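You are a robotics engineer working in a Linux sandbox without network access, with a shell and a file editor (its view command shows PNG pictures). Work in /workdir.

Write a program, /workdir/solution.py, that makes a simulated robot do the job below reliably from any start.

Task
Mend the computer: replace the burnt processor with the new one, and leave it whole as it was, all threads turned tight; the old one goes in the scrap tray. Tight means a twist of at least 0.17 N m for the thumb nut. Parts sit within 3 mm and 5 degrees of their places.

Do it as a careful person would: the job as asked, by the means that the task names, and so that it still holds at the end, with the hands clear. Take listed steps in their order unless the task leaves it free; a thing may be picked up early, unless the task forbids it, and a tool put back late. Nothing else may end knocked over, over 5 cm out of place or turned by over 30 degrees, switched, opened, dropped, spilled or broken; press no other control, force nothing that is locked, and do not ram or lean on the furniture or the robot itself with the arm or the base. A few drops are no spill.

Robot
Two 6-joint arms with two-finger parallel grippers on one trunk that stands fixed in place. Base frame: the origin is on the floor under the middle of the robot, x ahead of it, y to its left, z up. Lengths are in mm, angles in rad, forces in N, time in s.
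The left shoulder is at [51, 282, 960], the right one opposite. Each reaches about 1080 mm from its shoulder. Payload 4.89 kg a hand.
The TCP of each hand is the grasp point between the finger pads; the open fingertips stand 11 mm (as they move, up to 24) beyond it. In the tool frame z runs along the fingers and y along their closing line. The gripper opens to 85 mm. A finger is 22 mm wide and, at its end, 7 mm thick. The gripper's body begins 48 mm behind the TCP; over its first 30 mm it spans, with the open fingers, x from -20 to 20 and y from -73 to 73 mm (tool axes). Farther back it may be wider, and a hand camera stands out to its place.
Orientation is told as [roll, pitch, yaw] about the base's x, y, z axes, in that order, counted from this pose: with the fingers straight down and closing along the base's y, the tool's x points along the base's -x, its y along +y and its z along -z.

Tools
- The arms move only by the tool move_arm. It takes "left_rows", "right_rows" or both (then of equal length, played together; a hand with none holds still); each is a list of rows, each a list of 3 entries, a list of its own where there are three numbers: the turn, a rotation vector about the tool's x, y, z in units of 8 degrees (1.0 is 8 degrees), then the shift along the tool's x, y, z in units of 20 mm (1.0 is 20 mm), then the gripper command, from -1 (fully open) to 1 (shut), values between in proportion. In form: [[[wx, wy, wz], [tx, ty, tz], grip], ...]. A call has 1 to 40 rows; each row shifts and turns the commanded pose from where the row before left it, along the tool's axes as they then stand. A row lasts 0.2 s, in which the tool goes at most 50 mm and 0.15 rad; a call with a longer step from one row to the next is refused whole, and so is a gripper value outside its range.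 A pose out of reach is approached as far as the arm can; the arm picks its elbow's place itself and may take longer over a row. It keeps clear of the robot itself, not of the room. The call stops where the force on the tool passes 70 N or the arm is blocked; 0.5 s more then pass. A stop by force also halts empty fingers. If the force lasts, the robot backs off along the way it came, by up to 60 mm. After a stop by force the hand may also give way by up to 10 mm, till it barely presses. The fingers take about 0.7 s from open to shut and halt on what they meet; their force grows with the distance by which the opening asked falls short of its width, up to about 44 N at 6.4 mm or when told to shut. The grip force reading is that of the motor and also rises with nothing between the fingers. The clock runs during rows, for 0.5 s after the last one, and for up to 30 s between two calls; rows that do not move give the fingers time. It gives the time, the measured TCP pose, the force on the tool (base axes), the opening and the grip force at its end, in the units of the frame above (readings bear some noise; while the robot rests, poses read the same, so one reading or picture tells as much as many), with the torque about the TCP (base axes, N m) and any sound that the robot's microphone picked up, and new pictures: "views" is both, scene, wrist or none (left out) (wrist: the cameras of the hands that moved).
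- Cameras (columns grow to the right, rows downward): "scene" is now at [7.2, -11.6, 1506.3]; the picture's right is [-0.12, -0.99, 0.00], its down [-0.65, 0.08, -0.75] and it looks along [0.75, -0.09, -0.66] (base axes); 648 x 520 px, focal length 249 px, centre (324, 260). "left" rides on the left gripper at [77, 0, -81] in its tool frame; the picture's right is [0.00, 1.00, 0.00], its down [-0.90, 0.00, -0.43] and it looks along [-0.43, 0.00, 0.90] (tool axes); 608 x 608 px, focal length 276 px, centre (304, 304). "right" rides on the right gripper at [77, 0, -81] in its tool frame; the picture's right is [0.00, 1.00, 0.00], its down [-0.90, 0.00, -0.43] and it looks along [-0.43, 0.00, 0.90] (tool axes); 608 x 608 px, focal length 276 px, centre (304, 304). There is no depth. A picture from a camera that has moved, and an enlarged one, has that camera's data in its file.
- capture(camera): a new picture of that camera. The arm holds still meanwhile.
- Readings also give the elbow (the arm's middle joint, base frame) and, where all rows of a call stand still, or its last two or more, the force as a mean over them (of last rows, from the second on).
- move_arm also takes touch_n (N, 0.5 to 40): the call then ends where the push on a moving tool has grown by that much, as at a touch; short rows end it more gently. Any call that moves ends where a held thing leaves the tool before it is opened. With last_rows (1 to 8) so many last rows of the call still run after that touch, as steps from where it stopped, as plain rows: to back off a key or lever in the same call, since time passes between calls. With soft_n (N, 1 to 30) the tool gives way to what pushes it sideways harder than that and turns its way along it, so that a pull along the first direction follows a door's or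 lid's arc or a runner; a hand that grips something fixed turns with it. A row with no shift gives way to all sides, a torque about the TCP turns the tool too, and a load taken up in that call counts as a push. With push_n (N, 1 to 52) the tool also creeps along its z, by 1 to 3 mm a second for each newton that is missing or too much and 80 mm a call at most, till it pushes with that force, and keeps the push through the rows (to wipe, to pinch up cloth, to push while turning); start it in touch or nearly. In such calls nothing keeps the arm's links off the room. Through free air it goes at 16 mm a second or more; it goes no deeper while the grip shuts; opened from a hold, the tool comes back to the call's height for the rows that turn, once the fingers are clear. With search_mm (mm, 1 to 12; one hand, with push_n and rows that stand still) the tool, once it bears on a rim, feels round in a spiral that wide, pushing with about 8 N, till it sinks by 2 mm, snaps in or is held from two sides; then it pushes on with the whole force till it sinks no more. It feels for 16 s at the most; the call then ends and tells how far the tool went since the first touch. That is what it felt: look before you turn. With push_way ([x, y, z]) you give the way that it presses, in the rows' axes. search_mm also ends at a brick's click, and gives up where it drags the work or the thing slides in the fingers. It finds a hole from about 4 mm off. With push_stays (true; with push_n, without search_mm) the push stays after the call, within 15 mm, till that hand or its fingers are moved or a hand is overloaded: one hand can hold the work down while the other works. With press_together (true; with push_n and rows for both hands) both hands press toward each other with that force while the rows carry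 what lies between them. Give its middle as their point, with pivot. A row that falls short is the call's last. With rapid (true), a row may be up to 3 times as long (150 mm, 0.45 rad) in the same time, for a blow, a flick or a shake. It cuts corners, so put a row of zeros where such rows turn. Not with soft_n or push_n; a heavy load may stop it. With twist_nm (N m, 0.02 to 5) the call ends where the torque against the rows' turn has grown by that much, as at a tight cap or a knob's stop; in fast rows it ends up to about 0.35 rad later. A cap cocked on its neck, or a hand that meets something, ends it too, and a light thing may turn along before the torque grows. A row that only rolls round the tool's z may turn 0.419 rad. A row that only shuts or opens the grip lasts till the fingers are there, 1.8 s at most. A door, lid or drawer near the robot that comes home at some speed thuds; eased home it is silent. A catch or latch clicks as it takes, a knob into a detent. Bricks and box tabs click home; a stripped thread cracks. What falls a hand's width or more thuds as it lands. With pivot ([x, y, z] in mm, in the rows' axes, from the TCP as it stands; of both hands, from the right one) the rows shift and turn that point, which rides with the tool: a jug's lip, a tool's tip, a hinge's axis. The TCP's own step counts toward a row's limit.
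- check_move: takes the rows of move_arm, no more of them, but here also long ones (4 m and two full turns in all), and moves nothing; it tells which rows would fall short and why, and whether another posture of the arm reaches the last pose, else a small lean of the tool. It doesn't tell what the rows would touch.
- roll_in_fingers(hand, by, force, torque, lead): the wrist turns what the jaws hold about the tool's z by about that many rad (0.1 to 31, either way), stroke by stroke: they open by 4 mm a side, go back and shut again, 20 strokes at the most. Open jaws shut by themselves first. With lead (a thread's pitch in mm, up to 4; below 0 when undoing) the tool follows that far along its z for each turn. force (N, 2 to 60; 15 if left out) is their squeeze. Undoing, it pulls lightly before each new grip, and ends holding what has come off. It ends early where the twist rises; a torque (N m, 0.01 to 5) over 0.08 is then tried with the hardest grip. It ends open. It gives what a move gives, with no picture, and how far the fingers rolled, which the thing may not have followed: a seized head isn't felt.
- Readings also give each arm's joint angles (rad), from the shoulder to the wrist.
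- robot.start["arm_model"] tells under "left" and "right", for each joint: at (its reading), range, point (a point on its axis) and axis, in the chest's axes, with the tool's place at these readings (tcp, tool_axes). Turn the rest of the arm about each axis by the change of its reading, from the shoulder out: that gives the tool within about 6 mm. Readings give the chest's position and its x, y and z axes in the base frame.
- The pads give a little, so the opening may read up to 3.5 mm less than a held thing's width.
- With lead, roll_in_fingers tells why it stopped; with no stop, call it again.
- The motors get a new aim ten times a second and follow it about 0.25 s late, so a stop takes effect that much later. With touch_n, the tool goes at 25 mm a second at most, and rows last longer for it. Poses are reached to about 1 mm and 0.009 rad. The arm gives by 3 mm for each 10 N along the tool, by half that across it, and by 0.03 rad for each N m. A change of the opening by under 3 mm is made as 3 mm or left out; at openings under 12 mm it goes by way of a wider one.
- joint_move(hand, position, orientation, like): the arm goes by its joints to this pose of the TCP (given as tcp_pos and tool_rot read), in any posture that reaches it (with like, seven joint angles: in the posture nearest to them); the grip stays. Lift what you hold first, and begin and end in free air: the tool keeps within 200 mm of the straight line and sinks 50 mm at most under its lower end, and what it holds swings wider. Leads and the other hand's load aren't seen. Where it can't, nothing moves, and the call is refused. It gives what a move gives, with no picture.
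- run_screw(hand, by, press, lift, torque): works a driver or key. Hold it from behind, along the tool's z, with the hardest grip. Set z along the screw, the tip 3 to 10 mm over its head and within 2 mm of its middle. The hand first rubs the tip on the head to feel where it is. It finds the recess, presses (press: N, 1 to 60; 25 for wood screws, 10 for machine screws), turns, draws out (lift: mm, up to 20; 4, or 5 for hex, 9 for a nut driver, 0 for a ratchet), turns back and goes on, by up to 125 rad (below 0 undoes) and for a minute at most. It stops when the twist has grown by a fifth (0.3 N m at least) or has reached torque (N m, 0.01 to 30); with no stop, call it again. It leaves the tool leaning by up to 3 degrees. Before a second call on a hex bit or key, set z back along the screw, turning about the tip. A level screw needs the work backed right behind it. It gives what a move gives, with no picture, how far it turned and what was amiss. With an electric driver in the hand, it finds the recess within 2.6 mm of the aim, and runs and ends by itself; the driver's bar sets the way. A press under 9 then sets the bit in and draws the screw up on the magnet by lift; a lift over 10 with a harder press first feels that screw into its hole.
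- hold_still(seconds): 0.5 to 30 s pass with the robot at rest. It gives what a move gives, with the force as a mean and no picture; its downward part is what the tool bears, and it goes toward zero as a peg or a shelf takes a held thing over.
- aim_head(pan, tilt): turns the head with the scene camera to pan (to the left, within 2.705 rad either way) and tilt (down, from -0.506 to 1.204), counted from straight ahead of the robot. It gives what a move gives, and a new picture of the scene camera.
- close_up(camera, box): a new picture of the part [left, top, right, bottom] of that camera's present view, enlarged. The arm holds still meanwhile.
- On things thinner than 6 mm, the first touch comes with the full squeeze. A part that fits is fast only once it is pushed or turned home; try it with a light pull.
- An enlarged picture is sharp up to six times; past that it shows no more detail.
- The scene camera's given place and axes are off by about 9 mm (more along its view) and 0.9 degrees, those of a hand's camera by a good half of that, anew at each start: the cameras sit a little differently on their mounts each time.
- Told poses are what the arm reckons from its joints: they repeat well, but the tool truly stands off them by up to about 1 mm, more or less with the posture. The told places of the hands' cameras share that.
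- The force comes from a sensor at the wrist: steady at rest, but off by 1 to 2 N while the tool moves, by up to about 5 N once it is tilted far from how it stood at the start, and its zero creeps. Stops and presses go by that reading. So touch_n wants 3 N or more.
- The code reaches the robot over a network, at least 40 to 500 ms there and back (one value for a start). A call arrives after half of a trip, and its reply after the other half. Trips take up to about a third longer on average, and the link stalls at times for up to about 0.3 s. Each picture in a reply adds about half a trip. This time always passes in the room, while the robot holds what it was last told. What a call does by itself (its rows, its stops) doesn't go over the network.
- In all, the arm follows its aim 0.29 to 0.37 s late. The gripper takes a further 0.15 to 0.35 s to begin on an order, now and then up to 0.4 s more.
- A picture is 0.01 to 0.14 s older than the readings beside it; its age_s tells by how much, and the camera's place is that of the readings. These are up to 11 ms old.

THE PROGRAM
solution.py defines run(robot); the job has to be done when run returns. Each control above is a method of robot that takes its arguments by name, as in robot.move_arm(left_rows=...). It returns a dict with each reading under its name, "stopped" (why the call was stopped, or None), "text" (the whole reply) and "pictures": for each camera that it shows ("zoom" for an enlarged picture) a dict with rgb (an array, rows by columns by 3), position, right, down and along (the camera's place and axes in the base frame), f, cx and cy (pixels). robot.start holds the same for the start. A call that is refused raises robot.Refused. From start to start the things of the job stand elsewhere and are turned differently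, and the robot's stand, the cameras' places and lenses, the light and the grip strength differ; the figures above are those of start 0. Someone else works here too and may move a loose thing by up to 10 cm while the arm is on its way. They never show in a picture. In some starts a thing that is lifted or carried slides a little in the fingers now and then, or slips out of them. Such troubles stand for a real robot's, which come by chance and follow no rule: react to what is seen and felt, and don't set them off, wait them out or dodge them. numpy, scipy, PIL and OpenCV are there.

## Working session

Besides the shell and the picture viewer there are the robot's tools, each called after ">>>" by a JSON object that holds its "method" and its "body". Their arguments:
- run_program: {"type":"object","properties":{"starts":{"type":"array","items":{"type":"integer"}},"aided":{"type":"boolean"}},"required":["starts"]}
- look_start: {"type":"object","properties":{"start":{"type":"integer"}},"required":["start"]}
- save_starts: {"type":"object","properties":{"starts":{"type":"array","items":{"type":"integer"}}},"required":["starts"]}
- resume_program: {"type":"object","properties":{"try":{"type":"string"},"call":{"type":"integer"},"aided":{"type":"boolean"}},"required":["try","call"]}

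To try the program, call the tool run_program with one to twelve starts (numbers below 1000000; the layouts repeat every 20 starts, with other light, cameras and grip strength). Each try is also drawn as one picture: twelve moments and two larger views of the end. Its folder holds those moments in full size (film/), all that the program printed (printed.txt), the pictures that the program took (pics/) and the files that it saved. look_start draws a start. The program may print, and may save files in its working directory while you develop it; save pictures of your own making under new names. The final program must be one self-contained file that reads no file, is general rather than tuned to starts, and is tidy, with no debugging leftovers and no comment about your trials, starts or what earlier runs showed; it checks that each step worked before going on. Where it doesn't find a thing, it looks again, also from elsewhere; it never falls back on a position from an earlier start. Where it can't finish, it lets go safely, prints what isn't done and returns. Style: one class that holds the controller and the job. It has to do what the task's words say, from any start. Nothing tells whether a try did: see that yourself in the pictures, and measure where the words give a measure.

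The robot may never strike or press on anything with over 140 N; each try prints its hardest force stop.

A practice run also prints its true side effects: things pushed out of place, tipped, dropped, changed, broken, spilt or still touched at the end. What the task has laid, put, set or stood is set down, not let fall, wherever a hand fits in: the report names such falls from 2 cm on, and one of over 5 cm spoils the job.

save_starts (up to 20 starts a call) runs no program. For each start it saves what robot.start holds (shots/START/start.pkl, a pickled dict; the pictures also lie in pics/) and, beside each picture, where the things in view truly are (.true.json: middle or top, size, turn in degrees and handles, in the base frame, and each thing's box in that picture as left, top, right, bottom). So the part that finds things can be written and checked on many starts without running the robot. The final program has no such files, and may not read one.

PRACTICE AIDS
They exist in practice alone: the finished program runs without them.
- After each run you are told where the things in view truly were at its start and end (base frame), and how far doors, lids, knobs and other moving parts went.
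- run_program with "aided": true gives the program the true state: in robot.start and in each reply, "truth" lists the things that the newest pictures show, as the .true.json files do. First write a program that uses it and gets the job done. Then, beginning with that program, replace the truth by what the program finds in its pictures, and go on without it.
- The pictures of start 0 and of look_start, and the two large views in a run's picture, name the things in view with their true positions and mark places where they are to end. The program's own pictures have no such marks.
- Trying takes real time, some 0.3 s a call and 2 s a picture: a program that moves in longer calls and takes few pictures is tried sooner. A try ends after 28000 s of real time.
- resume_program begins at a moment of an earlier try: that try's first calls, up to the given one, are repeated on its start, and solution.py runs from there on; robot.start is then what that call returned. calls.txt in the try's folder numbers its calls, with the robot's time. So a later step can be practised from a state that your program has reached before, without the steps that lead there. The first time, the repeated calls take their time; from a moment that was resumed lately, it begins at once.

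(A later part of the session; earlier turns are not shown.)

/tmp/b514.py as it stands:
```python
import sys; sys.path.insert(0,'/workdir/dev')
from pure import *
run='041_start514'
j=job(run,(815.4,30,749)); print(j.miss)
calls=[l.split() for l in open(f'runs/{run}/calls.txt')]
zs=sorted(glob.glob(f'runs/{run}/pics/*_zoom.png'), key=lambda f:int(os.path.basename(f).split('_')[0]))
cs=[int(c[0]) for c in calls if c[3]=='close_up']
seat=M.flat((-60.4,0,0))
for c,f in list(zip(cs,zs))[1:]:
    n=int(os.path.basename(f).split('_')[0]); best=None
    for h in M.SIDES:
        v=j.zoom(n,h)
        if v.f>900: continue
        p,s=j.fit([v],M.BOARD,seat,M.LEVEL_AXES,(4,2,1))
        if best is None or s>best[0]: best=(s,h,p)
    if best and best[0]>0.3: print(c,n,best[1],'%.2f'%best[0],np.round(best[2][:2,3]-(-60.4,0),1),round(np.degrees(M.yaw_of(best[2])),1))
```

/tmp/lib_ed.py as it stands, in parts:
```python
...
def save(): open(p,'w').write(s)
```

>>> {"method": "run_program", "body": {"starts": [533,534,540,544,545,547,549,550,555,558]}}

```text
start 533: the program ran to its end; ended at 1354 s after 567 calls; force stops 0; side effects: none; picture: runs/043_start533/film.png
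truly, at the start (base frame, mm): new processor middle [905.0, 150.0, 760.0], turned -90.0 degrees; copper cooler middle [755.0, -20.0, 798.0], turned -90.0 degrees; cooler fan middle [755.0, -20.0, 811.0], turned -90.0 degrees; clamp bar middle [755.0, -20.0, 821.0], turned -90.0 degrees; thumb nut middle [755.0, 22.0, 831.0], turned -90.0 degrees; thumb nut middle [755.0, -62.0, 831.0], turned -90.0 degrees; retro scrap top [915.0, -210.0, 753.0], turned -90.0 degrees; computer mainboard middle [780.0, -30.0, 791.0], turned -90.0 degrees; computer work board middle [815.0, -20.0, 748.0], turned -90.0 degrees
truly, at the end (base frame, mm): new processor middle [755.0, -20.0, 776.0], turned -90.0 degrees; copper cooler middle [755.0, -20.0, 798.0], turned -90.0 degrees; cooler fan middle [755.0, -20.0, 811.0], turned -90.0 degrees; clamp bar middle [755.0, -20.0, 821.0], turned -90.0 degrees; thumb nut middle [755.0, 22.0, 831.0], turned 113.0 degrees; thumb nut middle [755.0, -62.0, 831.0], turned 171.0 degrees; burnt processor middle [916.0, -211.0, 756.0], turned -180.0 degrees; retro scrap top [915.0, -210.0, 753.0], turned -90.0 degrees
Done: find the computer, the new processor and the tray
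Done: take off the second nut
Done: take off the first nut
Done: take off the clamp bar
Done: take off the fan
The cooler has slipped out of the fingers.
Done: take off the cooler
Done: scrap the burnt processor
Done: read the mark of the socket
Done: fit the new processor
Done: put back the cooler
The fan has slipped out of the fingers.
Done: put back the fan
Done: put back the clamp bar
Done: put back the first nut
Done: put back the second nut
The nut bore a twist of 0.29 N m.
Done: tighten the first nut
The nut bore a twist of 0.28 N m.
Done: tighten the second nut
Done: see that the burnt processor is still in the tray

start 534: the program ran to its end; ended at 1229 s after 563 calls; force stops 0; side effects: none; picture: runs/043_start534/film.png
truly, at the start (base frame, mm): new processor middle [905.0, 200.0, 760.0], turned -90.0 degrees; copper cooler middle [755.0, 30.0, 798.0], turned -90.0 degrees; cooler fan middle [755.0, 30.0, 811.0], turned -90.0 degrees; clamp bar middle [755.0, 30.0, 821.0], turned -90.0 degrees; thumb nut middle [755.0, 72.0, 831.0], turned -90.0 degrees; thumb nut middle [755.0, -12.0, 831.0], turned -90.0 degrees; retro scrap top [915.0, -160.0, 753.0], turned -90.0 degrees; computer mainboard middle [780.0, 20.0, 791.0], turned -90.0 degrees; computer work board middle [815.0, 30.0, 748.0], turned -90.0 degrees; scrap tray middle [915.0, -160.0, 760.0], turned -90.0 degrees
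truly, at the end (base frame, mm): new processor middle [755.0, 30.0, 776.0], turned -90.0 degrees; copper cooler middle [754.0, 30.0, 798.0], turned -90.0 degrees; cooler fan middle [754.0, 30.0, 811.0], turned -90.0 degrees; clamp bar middle [754.0, 30.0, 821.0], turned -90.0 degrees; thumb nut middle [755.0, 72.0, 831.0], turned -147.0 degrees; thumb nut middle [755.0, -12.0, 831.0], turned -30.0 degrees; burnt processor middle [916.0, -160.0, 756.0], turned 0.0 degrees; retro scrap top [915.0, -160.0, 753.0], turned -90.0 degrees
Done: find the computer, the new processor and the tray
Done: take off the second nut
Done: take off the first nut
Done: take off the clamp bar
Done: take off the fan
Done: take off the cooler
Done: scrap the burnt processor
Done: read the mark of the socket
Done: fit the new processor
Done: put back the cooler
Done: put back the fan
Done: put back the clamp bar
The first nut has slipped out of the fingers.
Done: put back the first nut
Done: put back the second nut
The nut bore a twist of 0.28 N m.
Done: tighten the first nut
The nut bore a twist of 0.28 N m.
Done: tighten the second nut
Done: see that the burnt processor is still in the tray

start 540: the program ran to its end; ended at 1185 s after 566 calls; force stops 0; side effects: none; picture: runs/043_start540/film.png
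truly, at the start (base frame, mm): new processor middle [905.0, 50.0, 760.0], turned -90.0 degrees; copper cooler middle [755.0, -120.0, 798.0], turned -90.0 degrees; cooler fan middle [755.0, -120.0, 811.0], turned -90.0 degrees; clamp bar middle [755.0, -120.0, 821.0], turned -90.0 degrees; thumb nut middle [755.0, -78.0, 831.0], turned -90.0 degrees; thumb nut middle [755.0, -162.0, 831.0], turned -90.0 degrees; retro scrap top [915.0, -310.0, 753.0], turned -90.0 degrees; computer mainboard middle [780.0, -130.0, 791.0], turned -90.0 degrees; scrap tray middle [915.0, -310.0, 760.0], turned -90.0 degrees; computer work board middle [815.0, -120.0, 748.0], turned -90.0 degrees
truly, at the end (base frame, mm): new processor middle [755.0, -119.0, 776.0], turned -90.0 degrees; copper cooler middle [755.0, -120.0, 798.0], turned -90.0 degrees; cooler fan middle [754.0, -119.0, 811.0], turned -91.0 degrees; clamp bar middle [756.0, -119.0, 821.0], turned -90.0 degrees; thumb nut middle [755.0, -78.0, 831.0], turned 51.0 degrees; thumb nut middle [755.0, -162.0, 831.0], turned -66.0 degrees; burnt processor middle [915.0, -310.0, 756.0], turned -180.0 degrees; retro scrap top [915.0, -310.0, 753.0], turned -90.0 degrees
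Done: find the computer, the new processor and the tray
Done: take off the second nut
Done: take off the first nut
Done: take off the clamp bar
Done: take off the fan
Done: take off the cooler
Done: scrap the burnt processor
Done: read the mark of the socket
Done: fit the new processor
Done: put back the cooler
Looking for the fan.
Done: put back the fan
Done: put back the clamp bar
Done: put back the first nut
Done: put back the second nut
The nut bore a twist of 0.28 N m.
Done: tighten the first nut
The nut bore a twist of 0.30 N m.
Done: tighten the second nut
Done: see that the burnt processor is still in the tray

start 544: the program ran to its end; ended at 1293 s after 572 calls; force stops 0; side effects: none; picture: runs/043_start544/film.png
truly, at the start (base frame, mm): new processor middle [955.0, 200.0, 760.0], turned -90.0 degrees; copper cooler middle [805.0, 30.0, 798.0], turned -90.0 degrees; cooler fan middle [805.0, 30.0, 811.0], turned -90.0 degrees; clamp bar middle [805.0, 30.0, 821.0], turned -90.0 degrees; thumb nut middle [805.0, 72.0, 831.0], turned -90.0 degrees; thumb nut middle [805.0, -12.0, 831.0], turned -90.0 degrees; retro scrap top [965.0, -160.0, 753.0], turned -90.0 degrees; computer mainboard middle [830.0, 20.0, 791.0], turned -90.0 degrees
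truly, at the end (base frame, mm): new processor middle [805.0, 29.0, 776.0], turned -90.0 degrees; copper cooler middle [805.0, 30.0, 798.0], turned -90.0 degrees; cooler fan middle [805.0, 30.0, 811.0], turned -90.0 degrees; clamp bar middle [805.0, 30.0, 821.0], turned -90.0 degrees; thumb nut middle [805.0, 72.0, 831.0], turned 56.0 degrees; thumb nut middle [805.0, -12.0, 831.0], turned 61.0 degrees; burnt processor middle [966.0, -160.0, 756.0], turned 90.0 degrees; retro scrap top [965.0, -160.0, 753.0], turned -90.0 degrees
Done: find the computer, the new processor and the tray
Done: take off the second nut
Done: take off the first nut
Done: take off the clamp bar
Done: take off the fan
Done: take off the cooler
The burnt processor has slipped out of the fingers.
Done: scrap the burnt processor
Done: read the mark of the socket
Done: fit the new processor
Done: put back the cooler
Done: put back the fan
Done: put back the clamp bar
Done: put back the first nut
Done: put back the second nut
The nut bore a twist of 0.28 N m.
Done: tighten the first nut
The nut bore a twist of 0.27 N m.
Done: tighten the second nut
Done: see that the burnt processor is still in the tray

start 545: the program ran to its end; ended at 1170 s after 548 calls; force stops 0; side effects: none; picture: runs/043_start545/film.png
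truly, at the start (base frame, mm): new processor middle [905.0, 250.0, 760.0], turned -90.0 degrees; copper cooler middle [755.0, 80.0, 798.0], turned -90.0 degrees; cooler fan middle [755.0, 80.0, 811.0], turned -90.0 degrees; clamp bar middle [755.0, 80.0, 821.0], turned -90.0 degrees; thumb nut middle [755.0, 122.0, 831.0], turned -90.0 degrees; thumb nut middle [755.0, 38.0, 831.0], turned -90.0 degrees; retro scrap top [915.0, -110.0, 753.0], turned -90.0 degrees; computer mainboard middle [780.0, 70.0, 791.0], turned -90.0 degrees; scrap tray middle [915.0, -110.0, 760.0], turned -90.0 degrees; computer work board middle [815.0, 80.0, 748.0], turned -90.0 degrees
truly, at the end (base frame, mm): new processor middle [754.0, 78.0, 776.0], turned -90.0 degrees; copper cooler middle [754.0, 77.0, 798.0], turned -91.0 degrees; cooler fan middle [754.0, 77.0, 811.0], turned -91.0 degrees; clamp bar middle [753.0, 77.0, 821.0], turned -90.0 degrees; thumb nut middle [753.0, 119.0, 831.0], turned 56.0 degrees; thumb nut middle [754.0, 35.0, 831.0], turned 49.0 degrees; burnt processor middle [915.0, -110.0, 756.0], turned -180.0 degrees; retro scrap top [915.0, -110.0, 753.0], turned -90.0 degrees
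Done: find the computer, the new processor and the tray
Done: take off the second nut
Done: take off the first nut
Done: take off the clamp bar
Done: take off the fan
Done: take off the cooler
Done: scrap the burnt processor
Done: read the mark of the socket
Done: fit the new processor
Done: put back the cooler
Done: put back the fan
Done: put back the clamp bar
Done: put back the first nut
Done: put back the second nut
The nut bore a twist of 0.27 N m.
Done: tighten the first nut
The nut bore a twist of 0.30 N m.
Done: tighten the second nut
Done: see that the burnt processor is still in the tray

start 547: the program ran to its end; ended at 1211 s after 537 calls; force stops 0; side effects: none; picture: runs/043_start547/film.png
truly, at the start (base frame, mm): new processor middle [905.0, 200.0, 760.0], turned -90.0 degrees; copper cooler middle [755.0, 30.0, 798.0], turned -90.0 degrees; cooler fan middle [755.0, 30.0, 811.0], turned -90.0 degrees; clamp bar middle [755.0, 30.0, 821.0], turned -90.0 degrees; thumb nut middle [755.0, 72.0, 831.0], turned -90.0 degrees; thumb nut middle [755.0, -12.0, 831.0], turned -90.0 degrees; retro scrap top [915.0, -160.0, 753.0], turned -90.0 degrees; computer mainboard middle [780.0, 20.0, 791.0], turned -90.0 degrees
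truly, at the end (base frame, mm): new processor middle [755.0, 31.0, 776.0], turned -90.0 degrees; copper cooler middle [756.0, 30.0, 798.0], turned -90.0 degrees; cooler fan middle [756.0, 30.0, 811.0], turned -91.0 degrees; clamp bar middle [756.0, 30.0, 821.0], turned -90.0 degrees; thumb nut middle [756.0, 72.0, 831.0], turned -123.0 degrees; thumb nut middle [755.0, -12.0, 831.0], turned -33.0 degrees; burnt processor middle [915.0, -160.0, 756.0], turned 0.0 degrees; retro scrap top [915.0, -160.0, 753.0], turned -90.0 degrees
Done: find the computer, the new processor and the tray
Done: take off the second nut
Done: take off the first nut
Done: take off the clamp bar
Done: take off the fan
Done: take off the cooler
Done: scrap the burnt processor
Done: read the mark of the socket
Done: fit the new processor
Done: put back the cooler
Done: put back the fan
Done: put back the clamp bar
Done: put back the first nut
Done: put back the second nut
The nut bore a twist of 0.30 N m.
Done: tighten the first nut
The nut bore a twist of 0.33 N m.
Done: tighten the second nut
Done: see that the burnt processor is still in the tray

start 549: the program ran to its end; ended at 1688 s after 803 calls; force stops 0; side effects: none; picture: runs/043_start549/film.png
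truly, at the start (base frame, mm): new processor middle [905.0, 100.0, 760.0], turned -90.0 degrees; copper cooler middle [755.0, -70.0, 798.0], turned -90.0 degrees; cooler fan middle [755.0, -70.0, 811.0], turned -90.0 degrees; clamp bar middle [755.0, -70.0, 821.0], turned -90.0 degrees; thumb nut middle [755.0, -28.0, 831.0], turned -90.0 degrees; thumb nut middle [755.0, -112.0, 831.0], turned -90.0 degrees; retro scrap top [915.0, -260.0, 753.0], turned -90.0 degrees; scrap tray middle [915.0, -260.0, 760.0], turned -90.0 degrees; computer mainboard middle [780.0, -80.0, 791.0], turned -90.0 degrees; computer work board middle [815.0, -70.0, 748.0], turned -90.0 degrees
truly, at the end (base frame, mm): new processor middle [755.0, -70.0, 776.0], turned -90.0 degrees; copper cooler middle [756.0, -70.0, 798.0], turned -90.0 degrees; cooler fan middle [756.0, -71.0, 811.0], turned -90.0 degrees; clamp bar middle [755.0, -70.0, 821.0], turned -90.0 degrees; thumb nut middle [755.0, -28.0, 831.0], turned -76.0 degrees; thumb nut middle [755.0, -112.0, 831.0], turned 51.0 degrees; burnt processor middle [917.0, -261.0, 756.0], turned -91.0 degrees; retro scrap top [917.0, -260.0, 753.0], turned -90.0 degrees
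Done: find the computer, the new processor and the tray
Done: take off the second nut
Done: take off the first nut
Done: take off the clamp bar
Done: take off the fan
Done: take off the cooler
The burnt processor has slipped out of the fingers.
Done: scrap the burnt processor
Done: read the mark of the socket
Done: fit the new processor
Done: put back the cooler
Done: put back the fan
Done: put back the clamp bar
Done: put back the first nut
Done: put back the second nut
The nut bore a twist of 0.28 N m.
Done: tighten the first nut
The nut bore a twist of 0.27 N m.
Done: tighten the second nut
Done: see that the burnt processor is still in the tray

start 550: the program ran to its end; ended at 1415 s after 629 calls; force stops 0; side effects: none; picture: runs/043_start550/film.png
truly, at the start (base frame, mm): new processor middle [955.0, 200.0, 760.0], turned -90.0 degrees; copper cooler middle [805.0, 30.0, 798.0], turned -90.0 degrees; cooler fan middle [805.0, 30.0, 811.0], turned -90.0 degrees; clamp bar middle [805.0, 30.0, 821.0], turned -90.0 degrees; thumb nut middle [805.0, 72.0, 831.0], turned -90.0 degrees; thumb nut middle [805.0, -12.0, 831.0], turned -90.0 degrees; retro scrap top [965.0, -160.0, 753.0], turned -90.0 degrees
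truly, at the end (base frame, mm): new processor middle [805.0, 30.0, 776.0], turned -90.0 degrees; copper cooler middle [805.0, 31.0, 798.0], turned -90.0 degrees; cooler fan middle [805.0, 31.0, 811.0], turned -90.0 degrees; clamp bar middle [804.0, 30.0, 821.0], turned -90.0 degrees; thumb nut middle [805.0, 73.0, 831.0], turned -35.0 degrees; thumb nut middle [805.0, -11.0, 831.0], turned 63.0 degrees; burnt processor middle [965.0, -160.0, 756.0], turned -179.0 degrees; retro scrap top [965.0, -160.0, 753.0], turned -90.0 degrees
Done: find the computer, the new processor and the tray
Done: take off the second nut
Done: take off the first nut
Done: take off the clamp bar
Done: take off the fan
Done: take off the cooler
Done: scrap the burnt processor
Done: read the mark of the socket
The new processor has slipped out of the fingers.
Done: fit the new processor
The cooler has slipped out of the fingers.
Done: put back the cooler
Done: put back the fan
Done: put back the clamp bar
Done: put back the first nut
Done: put back the second nut
The nut bore a twist of 0.29 N m.
Done: tighten the first nut
The nut bore a twist of 0.28 N m.
Done: tighten the second nut
Done: see that the burnt processor is still in the tray

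start 555: the program ran to its end; ended at 1183 s after 565 calls; force stops 0; side effects: none; picture: runs/043_start555/film.png
truly, at the start (base frame, mm): new processor middle [905.0, 50.0, 760.0], turned -90.0 degrees; copper cooler middle [755.0, -120.0, 798.0], turned -90.0 degrees; cooler fan middle [755.0, -120.0, 811.0], turned -90.0 degrees; clamp bar middle [755.0, -120.0, 821.0], turned -90.0 degrees; thumb nut middle [755.0, -78.0, 831.0], turned -90.0 degrees; thumb nut middle [755.0, -162.0, 831.0], turned -90.0 degrees; retro scrap top [915.0, -310.0, 753.0], turned -90.0 degrees; scrap tray middle [915.0, -310.0, 760.0], turned -90.0 degrees; computer mainboard middle [780.0, -130.0, 791.0], turned -90.0 degrees; computer work board middle [815.0, -120.0, 748.0], turned -90.0 degrees
truly, at the end (base frame, mm): new processor middle [755.0, -120.0, 776.0], turned -90.0 degrees; copper cooler middle [755.0, -120.0, 798.0], turned -90.0 degrees; cooler fan middle [755.0, -119.0, 811.0], turned -90.0 degrees; clamp bar middle [755.0, -120.0, 821.0], turned -90.0 degrees; thumb nut middle [755.0, -78.0, 831.0], turned 55.0 degrees; thumb nut middle [755.0, -162.0, 831.0], turned 52.0 degrees; burnt processor middle [915.0, -310.0, 756.0], turned 90.0 degrees; retro scrap top [915.0, -310.0, 753.0], turned -90.0 degrees
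Done: find the computer, the new processor and the tray
Done: take off the second nut
Done: take off the first nut
Done: take off the clamp bar
Done: take off the fan
Done: take off the cooler
The burnt processor has slipped out of the fingers.
Done: scrap the burnt processor
Done: read the mark of the socket
Done: fit the new processor
Done: put back the cooler
Done: put back the fan
Done: put back the clamp bar
Done: put back the first nut
Done: put back the second nut
The nut bore a twist of 0.28 N m.
Done: tighten the first nut
The nut bore a twist of 0.28 N m.
Done: tighten the second nut
Done: see that the burnt processor is still in the tray

start 558: the program ran to its end; ended at 1036 s after 540 calls; force stops 0; side effects: none; picture: runs/043_start558/film.png
truly, at the start (base frame, mm): new processor middle [905.0, 150.0, 760.0], turned -90.0 degrees; copper cooler middle [755.0, -20.0, 798.0], turned -90.0 degrees; cooler fan middle [755.0, -20.0, 811.0], turned -90.0 degrees; clamp bar middle [755.0, -20.0, 821.0], turned -90.0 degrees; thumb nut middle [755.0, 22.0, 831.0], turned -90.0 degrees; thumb nut middle [755.0, -62.0, 831.0], turned -90.0 degrees; retro scrap top [915.0, -210.0, 753.0], turned -90.0 degrees; scrap tray middle [915.0, -210.0, 760.0], turned -90.0 degrees; computer mainboard middle [780.0, -30.0, 791.0], turned -90.0 degrees; computer work board middle [815.0, -20.0, 748.0], turned -90.0 degrees
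truly, at the end (base frame, mm): new processor middle [755.0, -20.0, 776.0], turned -90.0 degrees; copper cooler middle [756.0, -20.0, 798.0], turned -90.0 degrees; cooler fan middle [755.0, -20.0, 811.0], turned -90.0 degrees; clamp bar middle [756.0, -20.0, 821.0], turned -90.0 degrees; thumb nut middle [755.0, 22.0, 831.0], turned -126.0 degrees; thumb nut middle [755.0, -62.0, 831.0], turned 19.0 degrees; burnt processor middle [916.0, -210.0, 756.0], turned -180.0 degrees; retro scrap top [915.0, -210.0, 753.0], turned -90.0 degrees
Done: find the computer, the new processor and the tray
Done: take off the second nut
Done: take off the first nut
Done: take off the clamp bar
Done: take off the fan
Done: take off the cooler
Done: scrap the burnt processor
Done: read the mark of the socket
Done: fit the new processor
Done: put back the cooler
Done: put back the fan
Done: put back the clamp bar
Done: put back the first nut
Done: put back the second nut
The nut bore a twist of 0.28 N m.
Done: tighten the first nut
The nut bore a twist of 0.30 N m.
Done: tighten the second nut
Done: see that the burnt processor is still in the tray
```

```bash
cd /workdir; export OMP_NUM_THREADS=1; cmp solution.py runs/043_start558/solution.py && echo "solution.py is the tested build"; sed -e "s/041_start514/043_start545/; s/(815.4,30,749)/(815.4,80,749)/" /tmp/b514.py > /tmp/b545.py; timeout 200 python3 /tmp/b545.py 2>&1 | tail -22; awk '{d=$2-p; p=$2; if ($4=="move_arm" && d>8.5) printf "call %s %.1f s; ", $1, d}' runs/043_start545/calls.txt; echo; python3 - <<'EOF'
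import glob,os
from PIL import Image, ImageDraw
fs=sorted(glob.glob('runs/043_start549/pics/*_zoom.png'),key=lambda f:int(os.path.basename(f).split('_')[0]))
fs=[f for f in fs if 275<=int(os.path.basename(f).split('_')[0])<=590]
fs=fs[::max(1,len(fs)//28)][:32]; S=195
M=Image.new('RGB',(8*S,4*S))
for i,f in enumerate(fs):
    im=Image.open(f).convert('RGB').resize((S,S),Image.LANCZOS); ImageDraw.Draw(im).text((3,3),os.path.basename(f)[:3],fill=(255,0,255)); M.paste(im,(i%8*S,i//8*S))
M.save('/tmp/m.png')
EOF
```

```text
solution.py is the tested build
{'left': (11, np.float64(0.09)), 'right': (10, np.float64(0.11))}
53 67 left 0.76 [ 0.5 -0. ] 0.0
55 69 left 0.73 [0.7 0.1] 0.0
174 208 left 0.76 [0.6 0.3] 0.0
212 250 left 0.73 [ 0.6 -0. ] 0.0
266 308 right 0.39 [0.8 0. ] 0.0
313 358 right 0.53 [ 0.9 -0.8] 0.6
321 367 right 0.63 [-1.  -2.1] 0.1
326 372 left 0.80 [-1.2 -2.2] 0.1
328 374 left 0.78 [-0.8 -2.1] 0.1
330 376 left 0.62 [-0.8 -2.1] 0.1
372 420 left 0.53 [-0.8 -2.5] 0.1
378 426 left 0.67 [-0.6 -2.1] 0.1
call 52 16.3 s; call 60 9.2 s; call 317 21.4 s; 
```

View /tmp/m.png

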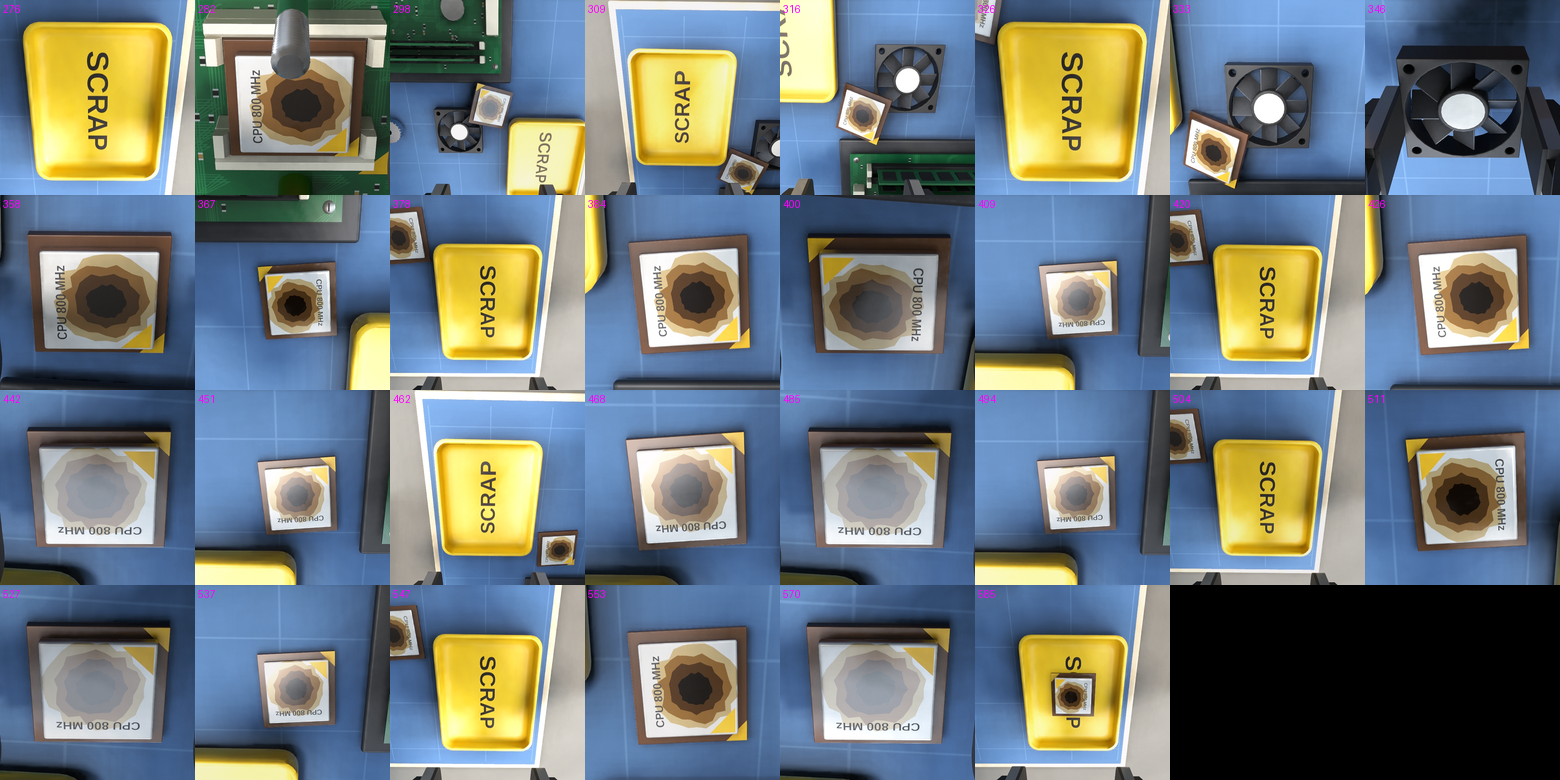

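View /workdir/runs/043_start545/film.png

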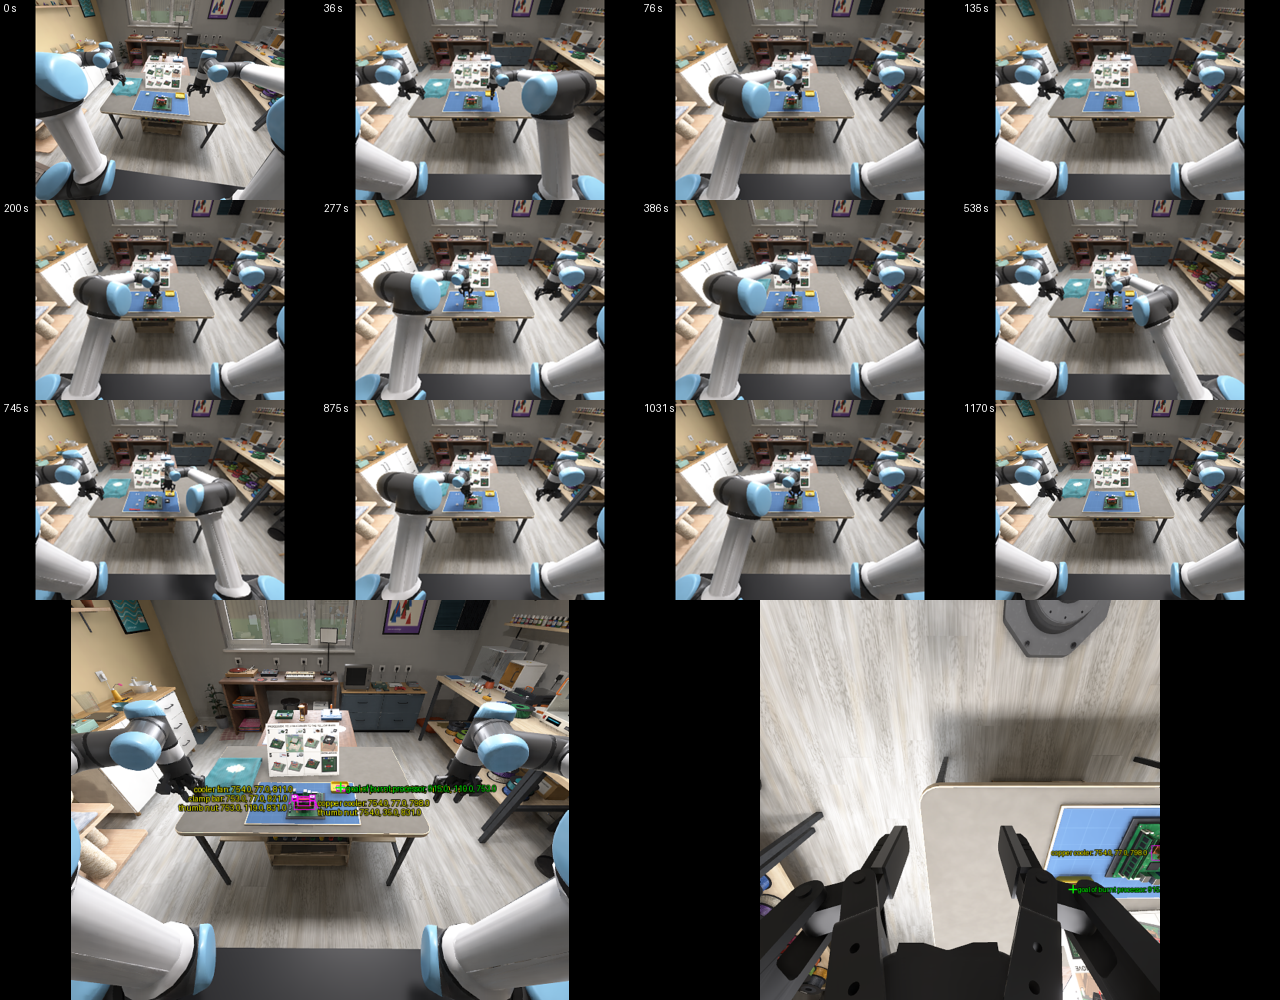

